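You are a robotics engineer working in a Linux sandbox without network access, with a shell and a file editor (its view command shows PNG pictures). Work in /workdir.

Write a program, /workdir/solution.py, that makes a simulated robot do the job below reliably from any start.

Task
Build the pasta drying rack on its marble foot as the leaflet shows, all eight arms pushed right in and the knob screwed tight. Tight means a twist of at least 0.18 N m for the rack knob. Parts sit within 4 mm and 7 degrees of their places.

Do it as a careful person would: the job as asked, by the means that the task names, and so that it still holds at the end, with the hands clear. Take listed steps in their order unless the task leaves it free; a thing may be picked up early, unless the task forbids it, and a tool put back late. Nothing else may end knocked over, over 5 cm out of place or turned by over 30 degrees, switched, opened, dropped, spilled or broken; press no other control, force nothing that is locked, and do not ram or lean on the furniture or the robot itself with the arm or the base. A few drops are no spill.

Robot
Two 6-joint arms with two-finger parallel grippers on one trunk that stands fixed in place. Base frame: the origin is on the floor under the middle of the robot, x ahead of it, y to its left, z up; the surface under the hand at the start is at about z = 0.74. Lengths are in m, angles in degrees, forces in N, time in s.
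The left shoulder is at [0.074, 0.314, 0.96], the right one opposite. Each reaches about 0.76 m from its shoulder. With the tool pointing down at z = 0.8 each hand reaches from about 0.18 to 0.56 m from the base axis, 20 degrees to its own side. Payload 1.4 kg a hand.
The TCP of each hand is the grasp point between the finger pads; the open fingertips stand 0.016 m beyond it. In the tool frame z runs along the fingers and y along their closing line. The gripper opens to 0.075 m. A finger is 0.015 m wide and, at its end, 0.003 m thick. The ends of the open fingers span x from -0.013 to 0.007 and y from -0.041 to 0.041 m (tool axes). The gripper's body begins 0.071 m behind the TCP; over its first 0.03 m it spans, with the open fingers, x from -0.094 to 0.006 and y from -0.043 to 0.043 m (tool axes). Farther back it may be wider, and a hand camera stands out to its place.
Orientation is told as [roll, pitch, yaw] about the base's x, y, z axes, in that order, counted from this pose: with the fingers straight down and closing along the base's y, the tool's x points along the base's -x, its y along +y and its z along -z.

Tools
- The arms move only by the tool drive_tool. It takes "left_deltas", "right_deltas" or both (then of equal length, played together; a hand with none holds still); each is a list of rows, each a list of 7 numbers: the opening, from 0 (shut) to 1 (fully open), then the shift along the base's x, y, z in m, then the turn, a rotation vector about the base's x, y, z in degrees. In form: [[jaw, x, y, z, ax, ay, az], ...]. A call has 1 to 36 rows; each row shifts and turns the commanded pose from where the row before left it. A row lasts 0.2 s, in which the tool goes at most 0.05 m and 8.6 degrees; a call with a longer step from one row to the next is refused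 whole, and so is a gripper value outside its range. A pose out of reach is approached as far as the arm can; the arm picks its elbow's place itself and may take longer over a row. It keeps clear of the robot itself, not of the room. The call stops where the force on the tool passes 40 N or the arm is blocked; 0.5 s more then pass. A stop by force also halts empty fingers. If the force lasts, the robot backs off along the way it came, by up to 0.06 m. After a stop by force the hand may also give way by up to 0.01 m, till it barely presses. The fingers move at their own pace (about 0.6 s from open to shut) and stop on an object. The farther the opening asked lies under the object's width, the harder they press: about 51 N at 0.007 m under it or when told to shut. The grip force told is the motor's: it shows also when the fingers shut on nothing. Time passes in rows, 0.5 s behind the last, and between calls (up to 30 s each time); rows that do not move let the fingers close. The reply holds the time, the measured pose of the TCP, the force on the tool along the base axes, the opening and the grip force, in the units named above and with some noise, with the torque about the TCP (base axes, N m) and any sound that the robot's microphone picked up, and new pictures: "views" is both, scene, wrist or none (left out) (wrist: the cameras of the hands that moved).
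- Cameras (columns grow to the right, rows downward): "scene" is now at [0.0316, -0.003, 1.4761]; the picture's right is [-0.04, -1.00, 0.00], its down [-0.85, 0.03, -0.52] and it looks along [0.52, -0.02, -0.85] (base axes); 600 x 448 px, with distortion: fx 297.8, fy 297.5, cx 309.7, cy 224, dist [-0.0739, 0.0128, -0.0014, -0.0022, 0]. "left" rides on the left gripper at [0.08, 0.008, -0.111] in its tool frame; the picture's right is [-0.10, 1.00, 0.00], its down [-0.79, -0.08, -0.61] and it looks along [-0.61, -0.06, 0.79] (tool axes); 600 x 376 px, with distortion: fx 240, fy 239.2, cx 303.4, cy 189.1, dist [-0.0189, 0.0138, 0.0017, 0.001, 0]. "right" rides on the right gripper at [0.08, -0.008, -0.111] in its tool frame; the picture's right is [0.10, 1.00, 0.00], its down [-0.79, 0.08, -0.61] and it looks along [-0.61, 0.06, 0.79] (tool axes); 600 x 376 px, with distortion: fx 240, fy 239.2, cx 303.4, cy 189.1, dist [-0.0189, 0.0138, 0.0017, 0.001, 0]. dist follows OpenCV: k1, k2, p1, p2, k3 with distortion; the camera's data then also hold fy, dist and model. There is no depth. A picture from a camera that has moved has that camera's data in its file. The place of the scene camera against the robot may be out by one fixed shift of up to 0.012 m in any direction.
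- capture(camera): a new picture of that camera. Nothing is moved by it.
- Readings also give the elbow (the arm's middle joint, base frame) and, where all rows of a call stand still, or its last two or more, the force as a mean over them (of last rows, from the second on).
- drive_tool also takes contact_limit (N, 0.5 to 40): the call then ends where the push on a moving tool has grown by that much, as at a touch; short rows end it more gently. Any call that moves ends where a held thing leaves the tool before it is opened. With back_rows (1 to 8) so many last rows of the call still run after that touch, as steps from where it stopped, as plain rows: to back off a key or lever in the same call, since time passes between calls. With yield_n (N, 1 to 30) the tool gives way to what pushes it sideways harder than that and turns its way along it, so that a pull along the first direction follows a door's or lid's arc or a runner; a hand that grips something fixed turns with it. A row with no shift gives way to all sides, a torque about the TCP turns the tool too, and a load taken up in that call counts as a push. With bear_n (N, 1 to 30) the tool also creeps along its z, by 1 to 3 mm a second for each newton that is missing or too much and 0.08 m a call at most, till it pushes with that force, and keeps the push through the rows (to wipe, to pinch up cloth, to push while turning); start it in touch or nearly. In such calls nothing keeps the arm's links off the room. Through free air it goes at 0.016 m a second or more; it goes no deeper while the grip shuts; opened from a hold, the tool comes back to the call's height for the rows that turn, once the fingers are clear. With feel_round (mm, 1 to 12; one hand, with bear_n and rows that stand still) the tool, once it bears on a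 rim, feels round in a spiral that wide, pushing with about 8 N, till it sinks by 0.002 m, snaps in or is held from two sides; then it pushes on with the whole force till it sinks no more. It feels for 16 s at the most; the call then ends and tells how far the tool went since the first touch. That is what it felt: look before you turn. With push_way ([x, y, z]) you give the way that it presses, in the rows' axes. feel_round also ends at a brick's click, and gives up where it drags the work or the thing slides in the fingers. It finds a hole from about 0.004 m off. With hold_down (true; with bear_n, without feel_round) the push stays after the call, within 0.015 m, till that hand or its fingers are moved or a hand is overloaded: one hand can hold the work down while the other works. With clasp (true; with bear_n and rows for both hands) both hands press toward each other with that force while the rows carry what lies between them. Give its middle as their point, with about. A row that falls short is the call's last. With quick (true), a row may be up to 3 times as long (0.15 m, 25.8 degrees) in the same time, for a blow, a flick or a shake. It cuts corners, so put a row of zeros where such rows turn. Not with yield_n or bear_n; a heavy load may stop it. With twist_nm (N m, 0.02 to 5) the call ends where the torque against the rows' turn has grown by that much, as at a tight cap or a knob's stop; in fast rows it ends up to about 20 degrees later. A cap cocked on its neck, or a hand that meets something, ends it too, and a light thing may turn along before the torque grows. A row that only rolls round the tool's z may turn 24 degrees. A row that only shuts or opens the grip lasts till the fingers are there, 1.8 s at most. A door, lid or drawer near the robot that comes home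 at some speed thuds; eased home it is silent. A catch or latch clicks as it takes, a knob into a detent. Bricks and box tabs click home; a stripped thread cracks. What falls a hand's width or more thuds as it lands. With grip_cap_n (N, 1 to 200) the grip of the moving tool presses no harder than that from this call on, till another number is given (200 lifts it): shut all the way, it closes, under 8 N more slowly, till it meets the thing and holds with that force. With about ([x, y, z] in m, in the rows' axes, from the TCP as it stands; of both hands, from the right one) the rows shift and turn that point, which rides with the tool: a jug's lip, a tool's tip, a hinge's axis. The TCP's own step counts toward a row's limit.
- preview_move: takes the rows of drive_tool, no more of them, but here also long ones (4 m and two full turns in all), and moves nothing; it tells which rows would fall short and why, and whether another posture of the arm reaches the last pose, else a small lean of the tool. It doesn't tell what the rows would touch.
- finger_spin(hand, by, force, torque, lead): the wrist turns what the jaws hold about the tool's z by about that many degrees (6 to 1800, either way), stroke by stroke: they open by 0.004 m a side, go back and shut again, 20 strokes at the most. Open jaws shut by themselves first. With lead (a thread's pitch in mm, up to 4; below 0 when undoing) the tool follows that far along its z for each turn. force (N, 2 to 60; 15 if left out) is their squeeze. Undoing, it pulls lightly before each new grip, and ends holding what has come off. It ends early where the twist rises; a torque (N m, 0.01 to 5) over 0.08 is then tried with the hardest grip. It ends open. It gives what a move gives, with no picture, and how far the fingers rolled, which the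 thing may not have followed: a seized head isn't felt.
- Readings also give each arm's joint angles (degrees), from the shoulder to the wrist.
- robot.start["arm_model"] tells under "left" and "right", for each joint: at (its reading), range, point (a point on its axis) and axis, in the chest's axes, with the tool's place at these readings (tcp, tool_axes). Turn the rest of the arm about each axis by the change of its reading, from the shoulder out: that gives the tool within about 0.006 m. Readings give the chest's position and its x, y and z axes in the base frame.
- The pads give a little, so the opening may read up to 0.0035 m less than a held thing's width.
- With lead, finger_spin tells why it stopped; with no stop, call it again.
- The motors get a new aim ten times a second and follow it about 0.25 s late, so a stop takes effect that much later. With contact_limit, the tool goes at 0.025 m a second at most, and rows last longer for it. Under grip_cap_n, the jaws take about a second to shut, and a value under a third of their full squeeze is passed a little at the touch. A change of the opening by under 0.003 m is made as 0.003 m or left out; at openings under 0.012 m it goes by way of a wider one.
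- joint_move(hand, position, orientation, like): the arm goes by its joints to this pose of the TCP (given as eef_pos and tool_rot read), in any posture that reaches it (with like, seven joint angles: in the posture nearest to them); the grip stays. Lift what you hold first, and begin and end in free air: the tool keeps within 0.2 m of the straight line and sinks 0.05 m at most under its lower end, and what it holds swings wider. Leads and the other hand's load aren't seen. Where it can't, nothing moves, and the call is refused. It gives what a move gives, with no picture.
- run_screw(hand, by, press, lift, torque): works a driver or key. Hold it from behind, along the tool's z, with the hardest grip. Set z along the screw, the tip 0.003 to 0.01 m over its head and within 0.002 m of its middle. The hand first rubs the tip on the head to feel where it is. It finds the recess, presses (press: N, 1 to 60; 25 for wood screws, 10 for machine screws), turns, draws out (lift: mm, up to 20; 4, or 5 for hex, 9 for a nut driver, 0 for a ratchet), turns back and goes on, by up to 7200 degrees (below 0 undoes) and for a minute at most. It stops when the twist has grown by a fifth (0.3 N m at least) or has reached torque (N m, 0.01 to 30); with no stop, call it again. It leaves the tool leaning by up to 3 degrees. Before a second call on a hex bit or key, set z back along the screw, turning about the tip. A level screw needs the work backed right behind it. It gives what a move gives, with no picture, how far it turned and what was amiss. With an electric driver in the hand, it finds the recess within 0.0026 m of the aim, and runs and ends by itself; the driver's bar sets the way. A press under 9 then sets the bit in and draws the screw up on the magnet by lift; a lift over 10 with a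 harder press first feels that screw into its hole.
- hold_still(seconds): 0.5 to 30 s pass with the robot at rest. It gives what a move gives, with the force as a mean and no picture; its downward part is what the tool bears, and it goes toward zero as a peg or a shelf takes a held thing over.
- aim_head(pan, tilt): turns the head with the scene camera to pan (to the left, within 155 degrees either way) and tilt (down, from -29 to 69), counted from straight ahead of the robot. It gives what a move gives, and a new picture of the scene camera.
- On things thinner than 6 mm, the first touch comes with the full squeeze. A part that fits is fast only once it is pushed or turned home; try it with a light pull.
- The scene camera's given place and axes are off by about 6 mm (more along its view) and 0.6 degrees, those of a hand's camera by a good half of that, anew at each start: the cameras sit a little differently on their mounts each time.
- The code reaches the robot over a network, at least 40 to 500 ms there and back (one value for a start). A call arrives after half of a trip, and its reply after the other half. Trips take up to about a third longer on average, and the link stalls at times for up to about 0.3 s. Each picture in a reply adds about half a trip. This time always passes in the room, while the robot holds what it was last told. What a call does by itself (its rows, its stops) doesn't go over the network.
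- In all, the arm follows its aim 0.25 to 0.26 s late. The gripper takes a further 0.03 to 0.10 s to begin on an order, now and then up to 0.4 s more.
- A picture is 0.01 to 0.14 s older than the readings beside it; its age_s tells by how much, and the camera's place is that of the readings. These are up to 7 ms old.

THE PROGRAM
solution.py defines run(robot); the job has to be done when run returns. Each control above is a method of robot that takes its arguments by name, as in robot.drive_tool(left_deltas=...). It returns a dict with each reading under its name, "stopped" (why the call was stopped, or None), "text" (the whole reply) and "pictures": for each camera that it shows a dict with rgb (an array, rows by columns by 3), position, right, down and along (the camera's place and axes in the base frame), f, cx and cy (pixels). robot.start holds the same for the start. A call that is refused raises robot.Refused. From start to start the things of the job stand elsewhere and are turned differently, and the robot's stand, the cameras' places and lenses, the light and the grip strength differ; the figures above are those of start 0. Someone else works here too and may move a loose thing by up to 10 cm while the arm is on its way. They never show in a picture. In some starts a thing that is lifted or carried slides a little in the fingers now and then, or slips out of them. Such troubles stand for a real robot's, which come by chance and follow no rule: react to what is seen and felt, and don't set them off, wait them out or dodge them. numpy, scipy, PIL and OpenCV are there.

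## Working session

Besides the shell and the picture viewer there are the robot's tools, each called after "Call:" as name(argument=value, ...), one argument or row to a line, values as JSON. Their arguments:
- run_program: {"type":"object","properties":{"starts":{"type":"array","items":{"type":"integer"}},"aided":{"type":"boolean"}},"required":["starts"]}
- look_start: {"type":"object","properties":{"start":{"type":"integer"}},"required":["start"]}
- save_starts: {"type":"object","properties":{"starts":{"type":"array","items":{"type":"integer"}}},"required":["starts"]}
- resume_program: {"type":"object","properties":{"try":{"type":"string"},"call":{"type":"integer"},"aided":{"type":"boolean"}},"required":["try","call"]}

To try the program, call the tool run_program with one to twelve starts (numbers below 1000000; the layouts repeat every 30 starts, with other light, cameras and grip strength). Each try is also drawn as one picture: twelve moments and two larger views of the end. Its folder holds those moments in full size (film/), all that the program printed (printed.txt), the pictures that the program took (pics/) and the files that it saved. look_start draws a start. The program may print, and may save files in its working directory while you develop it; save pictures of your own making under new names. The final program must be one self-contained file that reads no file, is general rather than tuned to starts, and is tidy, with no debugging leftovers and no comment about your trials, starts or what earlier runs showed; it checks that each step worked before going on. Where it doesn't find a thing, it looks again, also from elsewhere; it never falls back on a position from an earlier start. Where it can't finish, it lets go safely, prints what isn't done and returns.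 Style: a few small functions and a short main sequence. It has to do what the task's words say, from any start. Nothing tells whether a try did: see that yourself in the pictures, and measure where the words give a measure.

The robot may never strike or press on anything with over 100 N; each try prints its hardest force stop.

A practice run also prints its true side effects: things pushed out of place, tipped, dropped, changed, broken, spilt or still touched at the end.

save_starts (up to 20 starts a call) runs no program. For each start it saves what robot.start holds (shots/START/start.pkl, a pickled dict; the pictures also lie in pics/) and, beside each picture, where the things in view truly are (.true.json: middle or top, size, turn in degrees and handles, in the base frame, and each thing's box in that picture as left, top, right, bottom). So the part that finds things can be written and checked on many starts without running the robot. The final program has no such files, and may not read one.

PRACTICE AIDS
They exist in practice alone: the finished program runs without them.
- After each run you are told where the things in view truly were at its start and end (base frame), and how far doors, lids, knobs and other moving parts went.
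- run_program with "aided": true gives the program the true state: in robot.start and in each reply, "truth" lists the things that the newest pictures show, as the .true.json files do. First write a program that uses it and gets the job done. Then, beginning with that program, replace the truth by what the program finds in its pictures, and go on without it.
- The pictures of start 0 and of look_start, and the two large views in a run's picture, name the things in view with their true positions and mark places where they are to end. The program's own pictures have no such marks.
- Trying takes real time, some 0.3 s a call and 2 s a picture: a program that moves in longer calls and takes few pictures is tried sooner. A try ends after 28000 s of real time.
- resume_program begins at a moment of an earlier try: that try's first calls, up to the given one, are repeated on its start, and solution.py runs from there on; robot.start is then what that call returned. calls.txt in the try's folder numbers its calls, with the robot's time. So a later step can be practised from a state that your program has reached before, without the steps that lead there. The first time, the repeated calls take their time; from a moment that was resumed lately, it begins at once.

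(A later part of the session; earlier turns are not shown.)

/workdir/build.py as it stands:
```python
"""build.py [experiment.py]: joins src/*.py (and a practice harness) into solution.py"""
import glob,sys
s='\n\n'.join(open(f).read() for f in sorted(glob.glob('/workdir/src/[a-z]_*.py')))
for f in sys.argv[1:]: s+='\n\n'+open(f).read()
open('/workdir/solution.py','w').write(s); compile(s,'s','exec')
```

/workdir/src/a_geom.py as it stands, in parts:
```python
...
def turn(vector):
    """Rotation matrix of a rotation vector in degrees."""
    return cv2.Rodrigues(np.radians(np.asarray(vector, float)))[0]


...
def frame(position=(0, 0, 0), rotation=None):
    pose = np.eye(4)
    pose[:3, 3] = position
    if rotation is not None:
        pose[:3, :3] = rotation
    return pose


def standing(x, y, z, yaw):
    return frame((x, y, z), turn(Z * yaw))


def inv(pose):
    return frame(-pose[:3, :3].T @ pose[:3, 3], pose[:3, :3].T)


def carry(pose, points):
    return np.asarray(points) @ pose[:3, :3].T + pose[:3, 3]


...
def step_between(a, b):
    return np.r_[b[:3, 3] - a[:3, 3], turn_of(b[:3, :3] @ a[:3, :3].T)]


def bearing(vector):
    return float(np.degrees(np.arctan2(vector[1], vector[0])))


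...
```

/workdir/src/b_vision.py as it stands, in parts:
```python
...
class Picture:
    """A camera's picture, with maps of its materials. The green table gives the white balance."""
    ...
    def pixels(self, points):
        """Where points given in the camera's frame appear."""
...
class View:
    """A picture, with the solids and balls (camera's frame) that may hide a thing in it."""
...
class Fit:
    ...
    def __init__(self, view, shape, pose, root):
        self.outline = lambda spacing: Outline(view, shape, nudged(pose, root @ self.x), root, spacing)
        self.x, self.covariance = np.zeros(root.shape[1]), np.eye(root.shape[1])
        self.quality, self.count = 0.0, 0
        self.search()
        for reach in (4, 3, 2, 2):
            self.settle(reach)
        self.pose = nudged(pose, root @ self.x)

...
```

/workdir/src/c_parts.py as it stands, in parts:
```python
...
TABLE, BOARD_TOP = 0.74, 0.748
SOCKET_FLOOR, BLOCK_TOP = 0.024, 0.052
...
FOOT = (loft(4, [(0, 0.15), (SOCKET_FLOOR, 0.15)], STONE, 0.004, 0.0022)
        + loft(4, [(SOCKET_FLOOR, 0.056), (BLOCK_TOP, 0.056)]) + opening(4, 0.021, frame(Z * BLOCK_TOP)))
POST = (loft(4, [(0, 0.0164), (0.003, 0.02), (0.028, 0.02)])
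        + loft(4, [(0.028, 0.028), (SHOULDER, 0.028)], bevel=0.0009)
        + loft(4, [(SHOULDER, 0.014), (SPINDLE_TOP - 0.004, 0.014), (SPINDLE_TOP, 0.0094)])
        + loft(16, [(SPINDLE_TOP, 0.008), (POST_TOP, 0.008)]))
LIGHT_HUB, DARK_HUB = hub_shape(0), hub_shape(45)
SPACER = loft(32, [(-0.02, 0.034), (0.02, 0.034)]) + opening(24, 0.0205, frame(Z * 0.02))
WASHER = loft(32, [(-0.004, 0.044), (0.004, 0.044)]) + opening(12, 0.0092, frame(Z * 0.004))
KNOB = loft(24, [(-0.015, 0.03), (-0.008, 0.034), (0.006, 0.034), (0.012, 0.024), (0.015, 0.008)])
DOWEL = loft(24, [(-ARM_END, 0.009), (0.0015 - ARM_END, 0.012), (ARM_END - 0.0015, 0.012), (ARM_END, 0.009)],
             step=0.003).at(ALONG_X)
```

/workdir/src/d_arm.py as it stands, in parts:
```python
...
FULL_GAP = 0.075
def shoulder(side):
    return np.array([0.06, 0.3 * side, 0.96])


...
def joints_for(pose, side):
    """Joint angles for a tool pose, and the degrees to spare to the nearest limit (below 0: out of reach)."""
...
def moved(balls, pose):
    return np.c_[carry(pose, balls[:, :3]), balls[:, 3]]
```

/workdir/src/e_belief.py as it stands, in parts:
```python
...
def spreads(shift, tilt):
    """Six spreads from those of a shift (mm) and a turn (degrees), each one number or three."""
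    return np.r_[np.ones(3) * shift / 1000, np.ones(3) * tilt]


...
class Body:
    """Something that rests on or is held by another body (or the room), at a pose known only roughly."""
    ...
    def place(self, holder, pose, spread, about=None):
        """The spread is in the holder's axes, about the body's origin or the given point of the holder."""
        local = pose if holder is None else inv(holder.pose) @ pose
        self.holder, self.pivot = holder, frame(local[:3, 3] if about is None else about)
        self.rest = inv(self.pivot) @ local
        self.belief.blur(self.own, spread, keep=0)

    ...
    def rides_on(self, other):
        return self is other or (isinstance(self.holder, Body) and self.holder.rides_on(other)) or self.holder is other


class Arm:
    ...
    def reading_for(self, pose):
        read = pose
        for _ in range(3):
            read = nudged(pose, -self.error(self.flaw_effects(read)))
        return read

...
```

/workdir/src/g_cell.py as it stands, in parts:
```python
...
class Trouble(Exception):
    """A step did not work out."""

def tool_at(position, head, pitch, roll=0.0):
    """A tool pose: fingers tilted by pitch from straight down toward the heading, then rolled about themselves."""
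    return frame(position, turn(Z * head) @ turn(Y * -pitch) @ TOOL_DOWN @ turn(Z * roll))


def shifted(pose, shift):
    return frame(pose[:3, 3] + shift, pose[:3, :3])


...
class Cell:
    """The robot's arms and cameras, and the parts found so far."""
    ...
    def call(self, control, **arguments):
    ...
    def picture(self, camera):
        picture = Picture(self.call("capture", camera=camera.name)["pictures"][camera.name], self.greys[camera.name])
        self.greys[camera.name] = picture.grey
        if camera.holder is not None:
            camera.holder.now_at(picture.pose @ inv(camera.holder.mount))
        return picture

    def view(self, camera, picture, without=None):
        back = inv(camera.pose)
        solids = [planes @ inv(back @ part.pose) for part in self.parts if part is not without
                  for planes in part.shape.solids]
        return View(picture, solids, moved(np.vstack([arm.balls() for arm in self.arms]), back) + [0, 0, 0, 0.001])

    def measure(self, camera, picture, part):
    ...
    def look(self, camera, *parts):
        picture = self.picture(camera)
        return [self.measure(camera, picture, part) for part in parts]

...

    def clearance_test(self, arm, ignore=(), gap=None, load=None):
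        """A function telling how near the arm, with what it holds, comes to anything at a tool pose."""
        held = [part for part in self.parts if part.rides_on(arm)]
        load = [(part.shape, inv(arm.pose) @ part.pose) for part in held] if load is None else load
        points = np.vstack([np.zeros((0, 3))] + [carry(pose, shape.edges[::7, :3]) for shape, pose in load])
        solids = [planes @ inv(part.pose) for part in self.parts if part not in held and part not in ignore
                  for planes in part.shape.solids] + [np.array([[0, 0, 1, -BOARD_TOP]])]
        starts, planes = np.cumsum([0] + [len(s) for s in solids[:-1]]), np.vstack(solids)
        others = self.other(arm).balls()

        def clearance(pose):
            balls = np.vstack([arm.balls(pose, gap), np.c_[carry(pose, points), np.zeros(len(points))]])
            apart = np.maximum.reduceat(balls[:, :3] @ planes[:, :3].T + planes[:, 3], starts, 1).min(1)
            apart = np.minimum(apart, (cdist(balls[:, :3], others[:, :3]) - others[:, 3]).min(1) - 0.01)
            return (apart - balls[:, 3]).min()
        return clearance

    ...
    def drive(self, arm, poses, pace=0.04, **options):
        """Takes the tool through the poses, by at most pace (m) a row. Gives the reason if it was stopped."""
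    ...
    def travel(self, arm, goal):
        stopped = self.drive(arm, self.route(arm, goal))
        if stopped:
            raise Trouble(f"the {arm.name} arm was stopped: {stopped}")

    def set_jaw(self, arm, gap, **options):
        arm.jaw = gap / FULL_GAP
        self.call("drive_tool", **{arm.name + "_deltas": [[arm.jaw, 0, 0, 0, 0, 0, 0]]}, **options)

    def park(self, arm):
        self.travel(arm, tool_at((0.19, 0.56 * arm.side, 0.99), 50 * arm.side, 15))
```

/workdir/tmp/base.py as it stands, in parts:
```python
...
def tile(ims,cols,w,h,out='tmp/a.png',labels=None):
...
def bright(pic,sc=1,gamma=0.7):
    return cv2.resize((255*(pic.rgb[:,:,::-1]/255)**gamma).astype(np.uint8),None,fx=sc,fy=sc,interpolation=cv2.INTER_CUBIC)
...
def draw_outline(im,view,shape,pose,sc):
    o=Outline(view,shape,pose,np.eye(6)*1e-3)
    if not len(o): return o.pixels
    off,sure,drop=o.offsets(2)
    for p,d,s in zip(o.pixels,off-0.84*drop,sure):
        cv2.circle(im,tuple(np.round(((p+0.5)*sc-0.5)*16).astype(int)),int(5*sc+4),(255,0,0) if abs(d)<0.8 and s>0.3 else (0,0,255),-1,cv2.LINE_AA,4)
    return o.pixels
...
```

View /workdir/tmp/a.png

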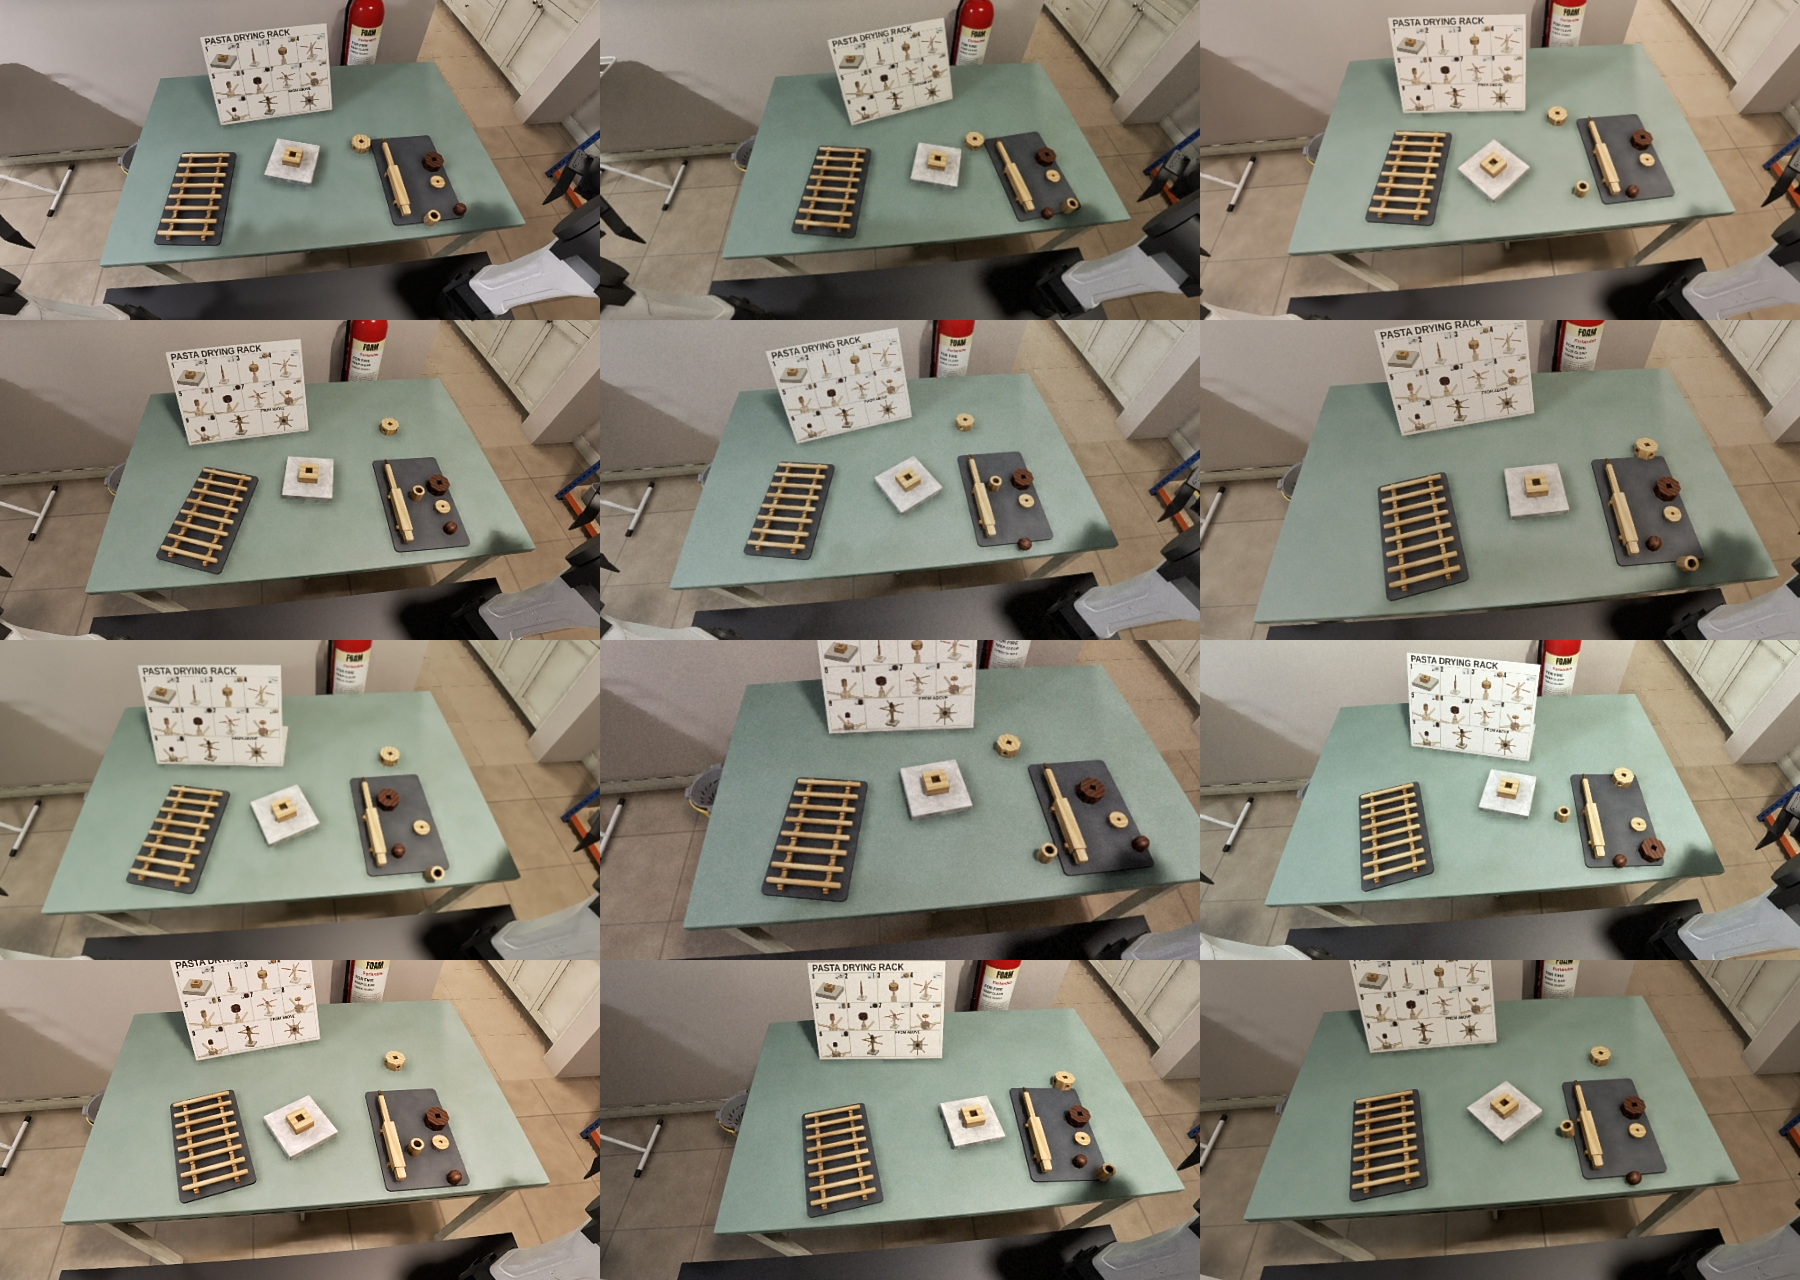

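```bash
cd /workdir; cat > src/h_hand.py <<'E'
# ---------------------------------------------------------------- taking and bringing things


def bearing_from(arm, point):
    return bearing(point - shoulder(arm.side))


def spare(arm, pose):
    return joints_for(arm.reading_for(pose), arm.side)[1]


def watching(point, head, pitch, distance, roll=0.0):
    """A tool pose that has the point in plain view of the hand's camera, that far ahead of the fingers."""
    return tool_at(point, head, pitch, roll) @ frame(-Z * distance)


def settle(cell, arm, goal_of, within=0.0008):
    """Creeps to a goal, since the soft joints leave the tool a little short of its command."""
    for _ in range(4):
        miss = step_between(arm.pose, goal_of())
        if np.linalg.norm(miss[:3]) < within and np.linalg.norm(miss[3:]) < 600 * within:
            return
        stopped = cell.drive(arm, [goal_of()], 0.02)
        if stopped:
            raise Trouble(f"the {arm.name} arm was stopped: {stopped}")


def best_grip(cell, arm, part, grips, gap):
    """Of (pose in the part's frame, cost) pairs, the cheapest that is in reach and has room around it."""
    clearance = cell.clearance_test(arm, [part], gap, floor=part.floor)
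    pose, rated = part.pose, []
    for grip, cost in grips:
        poses = [shifted(pose @ grip, Z * up) for up in (0, 0.03, 0.07)]
        reach = min(spare(arm, p) for p in poses[::2])
        if reach > 2:
            room = min(clearance(p) for p in poses)
            rated.append((cost + 3 * max(0, 12 - reach) + 1e4 * max(0, 0.002 - room) + 200 * max(0, 0.02 - room), grip))
    if not rated:
        raise Trouble(f"the {part.name} is out of reach")
    return min(rated, key=lambda pair: pair[0])[1]


def close_in(cell, arm, part, grip, gap):
    """Brings the open fingers down around a part, looking on the way."""
    arm.jaw = gap / FULL_GAP
    cell.travel(arm, shifted(part.pose @ grip, Z * 0.07))
    for height in (0.03, 0.0):
        if not cell.look(arm.camera, part)[0]:
            raise Lost(part)
        stopped = cell.drive(arm, [shifted(part.pose @ grip, Z * (height + 0.003))], 0.015)
        if stopped:
            raise Trouble(f"the {arm.name} hand was stopped: {stopped}")
    settle(cell, arm, lambda: part.pose @ grip, 0.0015)


def shut_on(cell, arm, part, width, spread):
    """Shuts the fingers on a part, which they centre and square between them."""
    cell.set_jaw(arm, 0.0)
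    if abs(arm.gap - width) > 0.004:
        cell.set_jaw(arm, min(width + 0.015, FULL_GAP))
        raise Lost(part)
    part.place(arm, part.pose, spread, about=(0, 0, 0))
E
cat > src/i_job.py <<'E'
# ---------------------------------------------------------------- the steps of the job


def calibrate(cell, arm, foot):
    """Learns the arm's flaws from pictures of the foot in different postures."""
    for swing, pitch, roll, distance in ((0, 45, 0, 0.17), (25, 60, 30, 0.14), (-25, 60, -30, 0.14),
                                         (0, 70, 0, 0.22), (-15, 30, 45, 0.13), (15, 35, -45, 0.2)):
        centre = foot.position + Z * BLOCK_TOP
        pose = watching(centre, bearing_from(arm, centre) + swing, pitch, distance, roll)
        if spare(arm, pose) > 4:
            cell.travel(arm, pose)
            if not cell.look(arm.camera, foot)[0]:
                raise Lost(foot)
E
python3 - <<'E'
s=open('/workdir/src/g_cell.py').read()
s=s.replace('''def tool_at(''','''class Lost(Trouble):
    """A part is not where it was thought to be."""

    def __init__(self, part):
        super().__init__(f"the {part.name} is not where it was")
        self.part = part


def tool_at(''')
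s=s.replace("def clearance_test(self, arm, ignore=(), gap=None, load=None):","def clearance_test(self, arm, ignore=(), gap=None, floor=BOARD_TOP):")
s=s.replace("""        load = [(part.shape, inv(arm.pose) @ part.pose) for part in held] if load is None else load
        points = np.vstack([np.zeros((0, 3))] + [carry(pose, shape.edges[::7, :3]) for shape, pose in load])
""","""        points = np.vstack([np.zeros((0, 3))] + [carry(inv(arm.pose) @ part.pose, part.shape.edges[::7, :3])
                                                 for part in held])
""").replace("[0, 0, 1, -BOARD_TOP]","[0, 0, 1, -floor]")
open('/workdir/src/g_cell.py','w').write(s)
E
cat > exp/harness.py <<'E'
# ---- practice harness
import sys,time,pickle,types,traceback,os
np.set_printoptions(precision=1,suppress=True,linewidth=220)
_m=types.ModuleType('sol'); sys.modules['sol']=_m
for _k,_v in list(globals().items()):
    if isinstance(_v,type) and _v.__module__==__name__: _v.__module__='sol'; setattr(_m,_k,_v)
_log=open('log.txt','w'); G=types.SimpleNamespace(n=0,truth=[],k=0,t=0,reply=None,pic=None)
def L(*a): print(f'[{G.n} {G.t:.0f}s]',*a,file=_log,flush=True)
def mm(s): return '('+' '.join('%.1f'%v for v in np.r_[np.asarray(s[:3])*1000])+(' | '+' '.join('%.1f'%v for v in s[3:]) if len(s)>3 else '')+')'
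def true_pose(t):
    T=standing(*t['centre'],t['yaw'])
    if t['name']=='rack post': T=T@frame((0,0,0),turn(X*-90))@frame(-Z*0.1415)
    if t['name']=='marble foot': T=T@frame(-Z*0.026)
    return T
def centre_of(p): return carry(p.pose,Z*{'rack post':0.1415,'marble foot':0.026}.get(p.name,0))
def truth_of(p):
    c=[t for t in G.truth if t['name']==p.name]
    return min(c,key=lambda t:np.linalg.norm(t['centre']-centre_of(p))) if c else None
def vs_truth(p):
    t=truth_of(p)
    return 'est-true '+mm(centre_of(p)-t['centre'])+' yaw %s tilt %s'%(t['yaw'],t['tilt']) if t else ''
class Spy:
    def __init__(s,r): s.r=r; s.start=r.start; s.Refused=r.Refused
    def __getattr__(s,n):
        f=getattr(s.r,n)
        def g(**k):
            G.n+=1; o=f(**k); G.reply=o; G.t=o.get('time',G.t)
            if o.get('pictures') and 'truth' in o: G.truth=o['truth']
            if n!='capture':
                d=''
                for h in('left','right'):
                    if h+'_deltas' in k:
                        a=np.array(k[h+'_deltas']); d+=f"{h[0].upper()} {len(a)}r {mm(a[:,1:].sum(0))} -> {mm(o[h+'_eef_pos']) if h+'_eef_pos' in o else ''} F{o.get(h+'_mean force',o.get(h+'_contact_force'))} T{o.get(h+'_torque')} gap {o.get(h+'_finger_gap')} "
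                ex={a:b for a,b in k.items() if 'deltas' not in a}
                snd=[l for l in o['text'].split('\n') if any(w in l.lower() for w in('sound','heard','felt','click','thud','crack','short'))]
                L('  ',n if n!='drive_tool' else '',d,ex or '',o.get('stopped') or '',snd or '')
            return o
        return g
_measure=Cell.measure
def measure(self,camera,picture,part):
    before=inv(camera.pose)@part.pose; R=camera.pose[:3,:3]; view=self.view(camera,picture,part)
    res=_measure(self,camera,picture,part); f=self.fit; s=step_between(before,f.pose); G.k+=1
    L(f'#{G.k} {camera.name} sees {part.name}: {res} q{f.quality:.2f} n{f.count} |x|{np.linalg.norm(f.x):.1f} step',mm(np.r_[R@s[:3],R@s[3:]]),vs_truth(part))
    os.makedirs('m',exist_ok=True)
    pickle.dump((picture.rgb.astype(np.uint8),{k:getattr(picture,k) for k in('pose','focal','centre','dist','grey')},view.solids,view.balls,part.name,before,f.pose,f.root,camera.name,res),open(f'm/{G.k}.pkl','wb'))
    return res
Cell.measure=measure
def checkpoint(name,cell,*state):
    r=cell.robot; cell.robot=None; cell.fit=None
    pickle.dump((cell,state,G.n,G.k),open(f'cp_{name}.pkl','wb')); cell.robot=r; L('=== checkpoint',name,'call',G.n)
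def restore(path,robot):
    cell,state,G.n,G.k=pickle.load(open(path,'rb')); cell.robot=Spy(robot); return cell,state
SHAPES={'marble foot':FOOT,'rack post':POST,'light hub':LIGHT_HUB,'dark hub':DARK_HUB,'wooden spacer':SPACER,'wooden washer':WASHER,'rack knob':KNOB,'rack arm':DOWEL}
def cheat_find(cell):
    for a in cell.arms: cell.park(a)
    o=cell.call('aim_head',pan=-8,tilt=56); pic=Picture(o['pictures']['scene'],cell.greys['scene'])
    cell.head.place(None,pic.pose,spreads(7,0.6))
    pickle.dump((o['pictures']['scene'],o['truth'],cell.greys['scene']),open('scene.pkl','wb'))
    for t in sorted(o['truth'],key=lambda t:t['centre'][0]):
        if t['name'] in SHAPES:
            p=Body(cell.belief,t['name'],SHAPES[t['name']]); cell.parts.append(p); cheat_place(p,t)
    for p in cell.parts: cell.measure(cell.head,pic,p)
def cheat_place(p,t):
    loose=p.name in('light hub','dark hub','wooden spacer','rack knob')
    p.place(None,true_pose(t),spreads(np.array([10,10,4 if loose else 0.3]),np.array([5,5,4] if loose else [0.2,0.2,4]))); p.floor=0.742 if p.name=='light hub' else BOARD_TOP
def cheat_refind(cell,p):
    for a in cell.arms:
        if not any(q.rides_on(a) for q in cell.parts): cell.park(a)
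    pic=cell.picture(cell.head); cheat_place(p,truth_of(p)); cell.measure(cell.head,pic,p)
def named(cell,n): return [p for p in cell.parts if p.name==n]
def tries(cell,f,*a):
    for k in range(3):
        try: return f(cell,*a)
        except Lost as e: L('LOST',e); cheat_refind(cell,e.part)
    raise Trouble('tries')
E
sed -i 's/        self.x, self.covariance = np.zeros(root.shape\[1\]), np.eye(root.shape\[1\])/        self.root, self.x, self.covariance = root, np.zeros(root.shape[1]), np.eye(root.shape[1])/' src/b_vision.py
cat > exp/e2.py <<'E'
def run(robot):
    cell=Cell(Spy(robot)); cheat_find(cell); foot=named(cell,'marble foot')[0]
    for a in cell.arms:
        tries(cell,calibrate,a,foot); L(a.name,'flaws',cell.belief.mean[a.flaws][:10],mm(cell.belief.mean[a.flaws][10:]),'mount',mm(cell.belief.mean[a.camera.own]))
        ps=named(cell,'rack arm')[::3] if a is cell.left else [p for p in cell.parts if p.name not in('rack arm','marble foot')]
        for p in ps:
            c=centre_of(p); h=bearing_from(a,c)
            for hd,pt in ((-90,45),(-60,45),(h,45)) if a is cell.left else ((h,45),(h+60,45),(h,10)):
                T=tool_at(c+Z*0.08,hd,pt)
                if spare(a,T)>3: cell.travel(a,T); cell.look(a.camera,p); break
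        L(a.name,'flaws',cell.belief.mean[a.flaws][:10],mm(cell.belief.mean[a.flaws][10:]),'mount',mm(cell.belief.mean[a.camera.own]),'sd',mm(np.sqrt(np.diag(cell.belief.covariance))[a.camera.own]))
        cell.park(a)
E
python3 build.py exp/harness.py exp/e2.py
```

```text
(no output)
```

Call:
run_program(
  starts=[132,133,134,135],
  aided=true,
)

```text
start 132: the program crashed; ended at 73 s after 24 calls; force stops 0; side effects: none; picture: runs/010_start132/film.png
truly, at the start (base frame, m): marble foot middle [0.513, -0.135, 0.766], turned -79.0 degrees; rack post middle [0.52, -0.368, 0.772], turned -94.0 degrees; light hub middle [0.694, -0.454, 0.76], turned 33.0 degrees; rack arm middle [0.392, 0.142, 0.764], turned -98.0 degrees; rack arm middle [0.427, 0.137, 0.764], turned -98.0 degrees; rack arm middle [0.467, 0.132, 0.764], turned -98.0 degrees; rack arm middle [0.505, 0.127, 0.764], turned -98.0 degrees; dark hub middle [0.546, -0.515, 0.763], turned -94.0 degrees; rack arm middle [0.542, 0.122, 0.764], turned -98.0 degrees; rack arm middle [0.58, 0.117, 0.764], turned -98.0 degrees; rack arm middle [0.618, 0.112, 0.764], turned -98.0 degrees; rack arm middle [0.655, 0.107, 0.764], turned -98.0 degrees; wooden spacer middle [0.527, -0.303, 0.76], turned -4.0 degrees; wooden washer middle [0.471, -0.5, 0.76], turned 86.0 degrees; rack knob middle [0.394, -0.424, 0.763], turned -86.0 degrees; hub board middle [0.515, -0.443, 0.753], turned -94.0 degrees
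truly, at the end (base frame, m): marble foot middle [0.513, -0.135, 0.766], turned -79.0 degrees; rack post middle [0.52, -0.368, 0.772], turned -94.0 degrees; light hub middle [0.694, -0.454, 0.76], turned 33.0 degrees; rack arm middle [0.392, 0.142, 0.764], turned -98.0 degrees; rack arm middle [0.427, 0.137, 0.764], turned -98.0 degrees; rack arm middle [0.467, 0.132, 0.764], turned -98.0 degrees; rack arm middle [0.505, 0.127, 0.764], turned -98.0 degrees; dark hub middle [0.546, -0.515, 0.763], turned -94.0 degrees; rack arm middle [0.542, 0.122, 0.764], turned -98.0 degrees; rack arm middle [0.58, 0.117, 0.764], turned -98.0 degrees; rack arm middle [0.618, 0.112, 0.764], turned -98.0 degrees; rack arm middle [0.655, 0.107, 0.764], turned -98.0 degrees; wooden spacer middle [0.527, -0.303, 0.76], turned -4.0 degrees; wooden washer middle [0.471, -0.5, 0.76], turned 86.0 degrees; rack knob middle [0.394, -0.424, 0.763], turned -86.0 degrees; hub board middle [0.515, -0.443, 0.753], turned -94.0 degrees
Traceback (most recent call last):
  File "solution.py", line 945, in run
    tries(cell,calibrate,a,foot); L(a.name,'flaws',cell.belief.mean[a.flaws][:10],mm(cell.belief.mean[a.flaws][10:]),'mount',mm(cell.belief.mean[a.camera.own]))
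    ~~~~~^^^^^^^^^^^^^^^^^^^^^^^
  File "solution.py", line 939, in tries
    raise Trouble('tries')
sol.Trouble: tries

start 133: the program crashed; ended at 77 s after 24 calls; force stops 0; side effects: none; picture: runs/010_start133/film.png
truly, at the start (base frame, m): marble foot middle [0.552, -0.186, 0.766], turned -93.0 degrees; rack post middle [0.457, -0.346, 0.772], turned -90.0 degrees; light hub middle [0.597, -0.477, 0.763], turned 45.0 degrees; rack arm middle [0.323, 0.178, 0.764], turned -94.0 degrees; rack arm middle [0.358, 0.176, 0.764], turned -94.0 degrees; rack arm middle [0.398, 0.173, 0.764], turned -94.0 degrees; rack arm middle [0.436, 0.171, 0.764], turned -94.0 degrees; dark hub middle [0.463, -0.407, 0.763], turned 98.0 degrees; rack arm middle [0.474, 0.168, 0.764], turned -94.0 degrees; rack arm middle [0.512, 0.165, 0.764], turned -94.0 degrees; rack arm middle [0.55, 0.163, 0.764], turned -94.0 degrees; rack arm middle [0.588, 0.16, 0.764], turned -94.0 degrees; wooden spacer middle [0.334, -0.495, 0.768], turned 126.0 degrees; wooden washer middle [0.418, -0.481, 0.76], turned 90.0 degrees; rack knob middle [0.28, -0.441, 0.759], turned 37.0 degrees; hub board middle [0.458, -0.421, 0.753], turned -90.0 degrees
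truly, at the end (base frame, m): marble foot middle [0.552, -0.186, 0.766], turned -93.0 degrees; rack post middle [0.457, -0.346, 0.772], turned -90.0 degrees; light hub middle [0.597, -0.477, 0.763], turned 45.0 degrees; rack arm middle [0.323, 0.178, 0.764], turned -94.0 degrees; rack arm middle [0.358, 0.176, 0.764], turned -94.0 degrees; rack arm middle [0.398, 0.173, 0.764], turned -94.0 degrees; rack arm middle [0.436, 0.171, 0.764], turned -94.0 degrees; dark hub middle [0.463, -0.407, 0.763], turned 98.0 degrees; rack arm middle [0.474, 0.168, 0.764], turned -94.0 degrees; rack arm middle [0.512, 0.165, 0.764], turned -94.0 degrees; rack arm middle [0.55, 0.163, 0.764], turned -94.0 degrees; rack arm middle [0.588, 0.16, 0.764], turned -94.0 degrees; wooden spacer middle [0.334, -0.495, 0.768], turned 126.0 degrees; wooden washer middle [0.418, -0.481, 0.76], turned 90.0 degrees; rack knob middle [0.28, -0.441, 0.759], turned 37.0 degrees; hub board middle [0.458, -0.421, 0.753], turned -90.0 degrees
Traceback (most recent call last):
  File "solution.py", line 945, in run
    tries(cell,calibrate,a,foot); L(a.name,'flaws',cell.belief.mean[a.flaws][:10],mm(cell.belief.mean[a.flaws][10:]),'mount',mm(cell.belief.mean[a.camera.own]))
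    ~~~~~^^^^^^^^^^^^^^^^^^^^^^^
  File "solution.py", line 939, in tries
    raise Trouble('tries')
sol.Trouble: tries

start 134: the program crashed; ended at 80 s after 25 calls; force stops 0; side effects: none; picture: runs/010_start134/film.png
truly, at the start (base frame, m): marble foot middle [0.549, -0.127, 0.766], turned -73.0 degrees; rack post middle [0.44, -0.288, 0.772], turned -93.0 degrees; light hub middle [0.619, -0.476, 0.759], turned 4.0 degrees; rack arm middle [0.309, 0.231, 0.764], turned -82.0 degrees; rack arm middle [0.345, 0.236, 0.764], turned -82.0 degrees; rack arm middle [0.384, 0.241, 0.764], turned -82.0 degrees; rack arm middle [0.422, 0.247, 0.764], turned -82.0 degrees; dark hub middle [0.32, -0.347, 0.763], turned -27.0 degrees; rack arm middle [0.46, 0.252, 0.764], turned -82.0 degrees; rack arm middle [0.497, 0.257, 0.764], turned -82.0 degrees; rack arm middle [0.535, 0.262, 0.764], turned -82.0 degrees; rack arm middle [0.573, 0.268, 0.764], turned -82.0 degrees; wooden spacer middle [0.488, -0.365, 0.768], turned 157.0 degrees; wooden washer middle [0.393, -0.421, 0.76], turned 87.0 degrees; rack knob middle [0.292, -0.439, 0.763], turned -109.0 degrees; hub board middle [0.436, -0.363, 0.753], turned -93.0 degrees
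truly, at the end (base frame, m): marble foot middle [0.549, -0.127, 0.766], turned -73.0 degrees; rack post middle [0.44, -0.288, 0.772], turned -93.0 degrees; light hub middle [0.619, -0.476, 0.759], turned 4.0 degrees; rack arm middle [0.309, 0.231, 0.764], turned -82.0 degrees; rack arm middle [0.345, 0.236, 0.764], turned -82.0 degrees; rack arm middle [0.384, 0.241, 0.764], turned -82.0 degrees; rack arm middle [0.422, 0.247, 0.764], turned -82.0 degrees; dark hub middle [0.32, -0.347, 0.763], turned -27.0 degrees; rack arm middle [0.46, 0.252, 0.764], turned -82.0 degrees; rack arm middle [0.497, 0.257, 0.764], turned -82.0 degrees; rack arm middle [0.535, 0.262, 0.764], turned -82.0 degrees; rack arm middle [0.573, 0.268, 0.764], turned -82.0 degrees; wooden spacer middle [0.488, -0.365, 0.768], turned 157.0 degrees; wooden washer middle [0.393, -0.421, 0.76], turned 87.0 degrees; rack knob middle [0.292, -0.439, 0.763], turned -109.0 degrees; hub board middle [0.436, -0.363, 0.753], turned -93.0 degrees
Traceback (most recent call last):
  File "solution.py", line 945, in run
    tries(cell,calibrate,a,foot); L(a.name,'flaws',cell.belief.mean[a.flaws][:10],mm(cell.belief.mean[a.flaws][10:]),'mount',mm(cell.belief.mean[a.camera.own]))
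    ~~~~~^^^^^^^^^^^^^^^^^^^^^^^
  File "solution.py", line 939, in tries
    raise Trouble('tries')
sol.Trouble: tries

start 135: the program crashed; ended at 80 s after 25 calls; force stops 0; side effects: none; picture: runs/010_start135/film.png
truly, at the start (base frame, m): marble foot middle [0.516, -0.114, 0.766], turned -74.0 degrees; rack post middle [0.48, -0.36, 0.772], turned -86.0 degrees; light hub middle [0.62, -0.51, 0.763], turned 25.0 degrees; rack arm middle [0.362, 0.249, 0.764], turned -95.0 degrees; rack arm middle [0.398, 0.246, 0.764], turned -95.0 degrees; rack arm middle [0.438, 0.242, 0.764], turned -95.0 degrees; rack arm middle [0.476, 0.239, 0.764], turned -95.0 degrees; dark hub middle [0.528, -0.513, 0.763], turned 105.0 degrees; rack arm middle [0.513, 0.236, 0.764], turned -95.0 degrees; rack arm middle [0.551, 0.233, 0.764], turned -95.0 degrees; rack arm middle [0.589, 0.23, 0.764], turned -95.0 degrees; rack arm middle [0.627, 0.226, 0.764], turned -95.0 degrees; wooden spacer middle [0.448, -0.415, 0.768], turned 94.0 degrees; wooden washer middle [0.45, -0.498, 0.76], turned 94.0 degrees; rack knob middle [0.353, -0.454, 0.763], turned -174.0 degrees; arm board middle [0.493, 0.238, 0.751], turned -95.0 degrees
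truly, at the end (base frame, m): marble foot middle [0.516, -0.114, 0.766], turned -74.0 degrees; rack post middle [0.48, -0.36, 0.772], turned -86.0 degrees; light hub middle [0.62, -0.51, 0.763], turned 25.0 degrees; rack arm middle [0.362, 0.249, 0.764], turned -95.0 degrees; rack arm middle [0.398, 0.246, 0.764], turned -95.0 degrees; rack arm middle [0.438, 0.242, 0.764], turned -95.0 degrees; rack arm middle [0.476, 0.239, 0.764], turned -95.0 degrees; dark hub middle [0.528, -0.513, 0.763], turned 105.0 degrees; rack arm middle [0.513, 0.236, 0.764], turned -95.0 degrees; rack arm middle [0.551, 0.233, 0.764], turned -95.0 degrees; rack arm middle [0.589, 0.23, 0.764], turned -95.0 degrees; rack arm middle [0.627, 0.226, 0.764], turned -95.0 degrees; wooden spacer middle [0.448, -0.415, 0.768], turned 94.0 degrees; wooden washer middle [0.45, -0.498, 0.76], turned 94.0 degrees; rack knob middle [0.353, -0.454, 0.763], turned -174.0 degrees; hub board middle [0.486, -0.435, 0.753], turned -86.0 degrees
Traceback (most recent call last):
  File "solution.py", line 945, in run
    tries(cell,calibrate,a,foot); L(a.name,'flaws',cell.belief.mean[a.flaws][:10],mm(cell.belief.mean[a.flaws][10:]),'mount',mm(cell.belief.mean[a.camera.own]))
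    ~~~~~^^^^^^^^^^^^^^^^^^^^^^^
  File "solution.py", line 939, in tries
    raise Trouble('tries')
sol.Trouble: tries
```

```bash
cd /workdir; for d in runs/010*2 runs/010*3; do echo $d; grep -v '\]    ' $d/log.txt | cut -c1-190; done
```

```text
runs/010_start132
[3 8s] #1 scene sees rack arm: True q0.92 n64 |x|0.6 step (4.4 6.6 1.1 | 0.1 -0.1 0.6) est-true (2.2 3.0 0.0) yaw -98.0 tilt 11
[3 8s] #2 scene sees rack knob: True q0.89 n28 |x|0.4 step (0.1 -3.2 2.9 | -0.7 0.7 0.1) est-true (0.1 -1.6 0.5) yaw -86.0 tilt 0
[3 8s] #3 scene sees rack arm: True q0.97 n61 |x|0.6 step (2.2 5.8 1.3 | 0.1 -0.0 0.5) est-true (1.8 4.1 0.0) yaw -98.0 tilt 11
[3 8s] #4 scene sees rack arm: True q0.60 n58 |x|0.4 step (-0.2 4.5 0.4 | 0.0 -0.0 0.7) est-true (-0.0 3.5 0.0) yaw -98.0 tilt 11
[3 8s] #5 scene sees wooden washer: True q0.88 n50 |x|0.6 step (1.6 -6.7 0.3 | -0.0 0.0 -0.2) est-true (1.5 -5.6 0.0) yaw 86.0 tilt 0
[3 8s] #6 scene sees rack arm: True q0.95 n57 |x|0.4 step (1.9 3.6 0.4 | 0.0 -0.0 0.7) est-true (1.7 3.1 0.0) yaw -98.0 tilt 11
[3 8s] #7 scene sees marble foot: True q0.85 n221 |x|0.2 step (0.8 -0.6 0.4 | 0.0 -0.0 0.2) est-true (0.7 -0.6 0.0) yaw -79.0 tilt 0
[3 8s] #8 scene sees rack post: True q0.93 n151 |x|0.5 step (0.1 -4.9 0.3 | -0.0 -0.0 0.3) est-true (0.1 -3.7 0.0) yaw -94.0 tilt 90
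[3 8s] #9 scene sees wooden spacer: True q1.00 n53 |x|0.3 step (1.4 -2.2 0.4 | 0.1 0.5 -0.0) est-true (1.3 -2.0 0.3) yaw -4.0 tilt 0
[3 8s] #10 scene sees rack arm: True q0.75 n55 |x|0.4 step (2.5 2.9 0.1 | 0.0 -0.0 -0.8) est-true (2.2 2.7 0.0) yaw -98.0 tilt 11
[3 8s] #11 scene sees dark hub: True q0.92 n93 |x|0.7 step (-0.8 -4.4 2.0 | 0.6 0.7 1.4) est-true (-0.4 -4.1 1.1) yaw -94.0 tilt 0
[3 8s] #12 scene sees rack arm: True q0.58 n57 |x|0.3 step (0.8 3.5 -0.1 | -0.0 0.0 0.2) est-true (0.8 3.2 -0.0) yaw -98.0 tilt 11
[3 8s] #13 scene sees rack arm: True q0.93 n54 |x|0.4 step (2.9 2.3 0.0 | 0.0 -0.0 -0.3) est-true (2.6 2.1 0.0) yaw -98.0 tilt 11
[3 8s] #14 scene sees rack arm: True q0.94 n54 |x|0.4 step (4.0 2.2 -0.0 | 0.0 -0.0 0.2) est-true (3.6 2.0 0.0) yaw -98.0 tilt 11
[3 8s] #15 scene sees light hub: True q0.95 n94 |x|1.5 step (2.6 -3.9 0.8 | 2.0 6.8 1.3) est-true (2.4 -3.7 0.6) yaw 33.0 tilt 10
[6 18s] #16 left sees marble foot: None q0.00 n0 |x|0.0 step (0.0 0.0 0.0 | 0.0 0.0 0.0) est-true (-0.5 0.0 -0.0) yaw -79.0 tilt 0
[6 18s] LOST the marble foot is not where it was
[10 30s] #17 scene sees marble foot: True q0.85 n224 |x|0.2 step (-0.5 -0.0 -0.1 | 0.1 -0.0 0.2) est-true (-0.5 -0.1 -0.0) yaw -79.0 tilt 0
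[13 40s] #18 left sees marble foot: None q0.00 n0 |x|0.0 step (0.0 0.0 0.0 | 0.0 0.0 0.0) est-true (-0.5 -0.1 -0.0) yaw -79.0 tilt 0
[13 40s] LOST the marble foot is not where it was
[17 51s] #19 scene sees marble foot: True q0.84 n222 |x|0.2 step (-0.5 -0.0 -0.0 | 0.0 -0.0 0.2) est-true (-0.5 -0.0 -0.0) yaw -79.0 tilt 0
[20 62s] #20 left sees marble foot: None q0.00 n0 |x|0.0 step (0.0 0.0 0.0 | 0.0 0.0 0.0) est-true (-0.5 -0.0 -0.0) yaw -79.0 tilt 0
[20 62s] LOST the marble foot is not where it was
[24 73s] #21 scene sees marble foot: True q0.84 n223 |x|0.1 step (-0.5 -0.0 -0.0 | 0.0 -0.0 0.2) est-true (-0.5 -0.0 -0.0) yaw -79.0 tilt 0
runs/010_start133
[3 12s] #1 scene sees rack knob: True q0.86 n28 |x|0.4 step (3.3 -1.1 2.6 | 0.4 -1.1 0.0) est-true (1.2 -0.2 0.4) yaw 37.0 tilt 15
[3 12s] #2 scene sees rack arm: True q0.99 n72 |x|0.4 step (2.7 3.5 1.7 | 0.1 -0.1 -0.1) est-true (1.6 2.0 0.0) yaw -94.0 tilt 11
[3 12s] #3 scene sees wooden spacer: True q0.99 n67 |x|0.3 step (0.1 -2.9 -0.6 | 0.8 0.3 -0.1) est-true (0.2 -2.3 -0.2) yaw 126.0 tilt 0
[3 12s] #4 scene sees rack arm: True q0.99 n70 |x|0.4 step (2.4 2.9 -0.2 | 0.0 -0.0 0.2) est-true (1.9 2.5 -0.0) yaw -94.0 tilt 11
[3 12s] #5 scene sees rack arm: True q0.84 n68 |x|0.3 step (2.2 2.4 -0.1 | 0.0 -0.0 -0.2) est-true (1.8 2.1 -0.0) yaw -94.0 tilt 11
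[3 12s] #6 scene sees wooden washer: True q0.88 n58 |x|0.4 step (0.0 -3.2 -0.9 | 0.1 0.0 -0.1) est-true (0.1 -2.8 -0.0) yaw 90.0 tilt 0
[3 12s] #7 scene sees rack arm: True q0.95 n65 |x|0.4 step (2.6 2.2 -0.2 | -0.0 -0.0 0.5) est-true (2.3 2.0 -0.0) yaw -94.0 tilt 11
[3 12s] #8 scene sees rack post: True q0.96 n165 |x|0.3 step (0.3 -3.1 -0.2 | -0.0 -0.0 0.2) est-true (0.2 -2.3 0.0) yaw -90.0 tilt 90
[3 12s] #9 scene sees dark hub: True q0.88 n99 |x|0.6 step (-0.4 -2.1 0.3 | 1.0 2.2 0.8) est-true (-0.3 -1.9 0.2) yaw 98.0 tilt 0
[3 12s] #10 scene sees rack arm: True q0.73 n63 |x|0.3 step (0.8 2.3 -0.2 | -0.0 0.0 -0.5) est-true (0.7 2.1 -0.0) yaw -94.0 tilt 11
[3 12s] #11 scene sees rack arm: True q0.95 n62 |x|0.4 step (2.9 2.4 -0.1 | -0.0 -0.0 0.8) est-true (2.6 2.2 -0.0) yaw -94.0 tilt 11
[3 12s] #12 scene sees rack arm: True q0.60 n63 |x|0.2 step (1.1 1.6 -0.2 | -0.0 0.0 0.1) est-true (1.0 1.5 -0.0) yaw -94.0 tilt 11
[3 12s] #13 scene sees marble foot: True q0.93 n220 |x|0.1 step (0.6 -1.0 -0.2 | 0.0 0.0 -0.0) est-true (0.6 -0.9 -0.0) yaw -93.0 tilt 0
[3 12s] #14 scene sees rack arm: True q1.00 n62 |x|0.4 step (3.5 1.6 0.1 | 0.0 -0.0 0.0) est-true (3.3 1.6 0.0) yaw -94.0 tilt 11
[3 12s] #15 scene sees light hub: True q0.97 n105 |x|0.5 step (0.6 -3.7 0.5 | 1.0 0.8 0.2) est-true (0.7 -3.4 0.3) yaw 45.0 tilt 0
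[6 23s] #16 left sees marble foot: None q0.00 n0 |x|0.0 step (0.0 0.0 0.0 | 0.0 0.0 0.0) est-true (0.3 -0.7 -0.0) yaw -93.0 tilt 0
[6 23s] LOST the marble foot is not where it was
[10 34s] #17 scene sees marble foot: True q0.93 n221 |x|0.1 step (0.3 -0.8 -0.2 | 0.0 0.0 -0.0) est-true (0.3 -0.8 -0.0) yaw -93.0 tilt 0
[13 44s] #18 left sees marble foot: None q0.00 n0 |x|0.0 step (0.0 0.0 0.0 | 0.0 0.0 0.0) est-true (0.3 -0.8 -0.0) yaw -93.0 tilt 0
[13 44s] LOST the marble foot is not where it was
[17 55s] #19 scene sees marble foot: True q0.91 n220 |x|0.1 step (0.3 -0.8 -0.1 | 0.0 0.0 -0.0) est-true (0.3 -0.7 -0.0) yaw -93.0 tilt 0
[20 66s] #20 left sees marble foot: None q0.00 n0 |x|0.0 step (0.0 0.0 0.0 | 0.0 0.0 0.0) est-true (0.3 -0.7 -0.0) yaw -93.0 tilt 0
[20 66s] LOST the marble foot is not where it was
[24 77s] #21 scene sees marble foot: True q0.93 n220 |x|0.1 step (0.4 -0.8 -0.1 | 0.0 0.0 -0.1) est-true (0.3 -0.7 -0.0) yaw -93.0 tilt 0
```

```bash
cd /workdir; python3 - <<'E'
s=open('/workdir/src/g_cell.py').read()
s=s.replace("""        return View(picture, solids, moved(np.vstack([arm.balls() for arm in self.arms]), back) + [0, 0, 0, 0.001])
""","""        balls = moved(np.vstack([arm.balls() for arm in self.arms]), back) + [0, 0, 0, 0.001]
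        return View(picture, solids, balls[balls[:, 2] > 2.2 * balls[:, 3]])
""")
open('/workdir/src/g_cell.py','w').write(s)
s=open('/workdir/exp/harness.py').read()
s+='''
def run(robot):
    try: main(robot)
    except Exception as e:
        L(traceback.format_exc()); print('EXC',repr(e)[:150])
'''
open('/workdir/exp/harness.py','w').write(s)
E
sed -i 's/^def run(/def main(/' exp/e2.py; python3 build.py exp/harness.py exp/e2.py
cat > tmp/m.py <<'E'
"""m.py rundir [-f] cols size k k k-k ...: overlays of measurements"""
exec(open('/workdir/tmp/base.py').read())
SHAPES={'marble foot':FOOT,'rack post':POST,'light hub':LIGHT_HUB,'dark hub':DARK_HUB,'wooden spacer':SPACER,'wooden washer':WASHER,'rack knob':KNOB,'rack arm':DOWEL}
def load(d,k):
    rgb,at,solids,balls,name,before,after,root,cam,res=pickle.load(open(f'{d}/m/{k}.pkl','rb'))[:10]
    P=at['pose']; pic=Picture(dict(rgb=rgb,right=P[:3,0],down=P[:3,1],along=P[:3,2],position=P[:3,3],f=at['focal'][0],fy=at['focal'][1],cx=at['centre'][0]+.5,cy=at['centre'][1]+.5,dist=at['dist']),at['grey'])
    return View(pic,solids,balls),name,before,after,root,cam,res
if __name__=='__main__':
    a=sys.argv[1:]; full='-f' in a; raw='-r' in a; a=[x for x in a if x not in('-f','-r')]
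    d=glob.glob('runs/'+a[0]+'*')[0] if not a[0].startswith('runs') else a[0]; cols,size=int(a[1]),int(a[2]); ks=[]
    for x in a[3:]: ks+=list(range(int(x.split('-')[0]),int(x.split('-')[-1])+1))
    ims=[];lab=[]
    for k in ks:
        v,name,before,after,root,cam,res=load(d,k); sc=1.5 if full else 3; im=bright(v.picture,sc)
        px=draw_outline(im.copy() if raw else im,v,SHAPES[name],after,sc)
        if not full:
            if not len(px): px=v.picture.pixels(carry(after,SHAPES[name].edges[:,:3]))
            c=np.clip((px.min(0)+px.max(0))/2,0,v.picture.size); h=min(max((px.max(0)-px.min(0)).max()/2+15,30),300); lo=np.maximum(c-h,0)*sc; hi=(c+h)*sc
            im=im[int(lo[1]):int(hi[1]),int(lo[0]):int(hi[0])]
        ims.append(im if cam=='scene' else np.ascontiguousarray(im[::-1,::-1])); lab.append(f'{k} {cam} {name} {res}')
    tile(ims,cols,size,int(size*0.64) if full else size,labels=lab)
E
```

```text
(no output)
```

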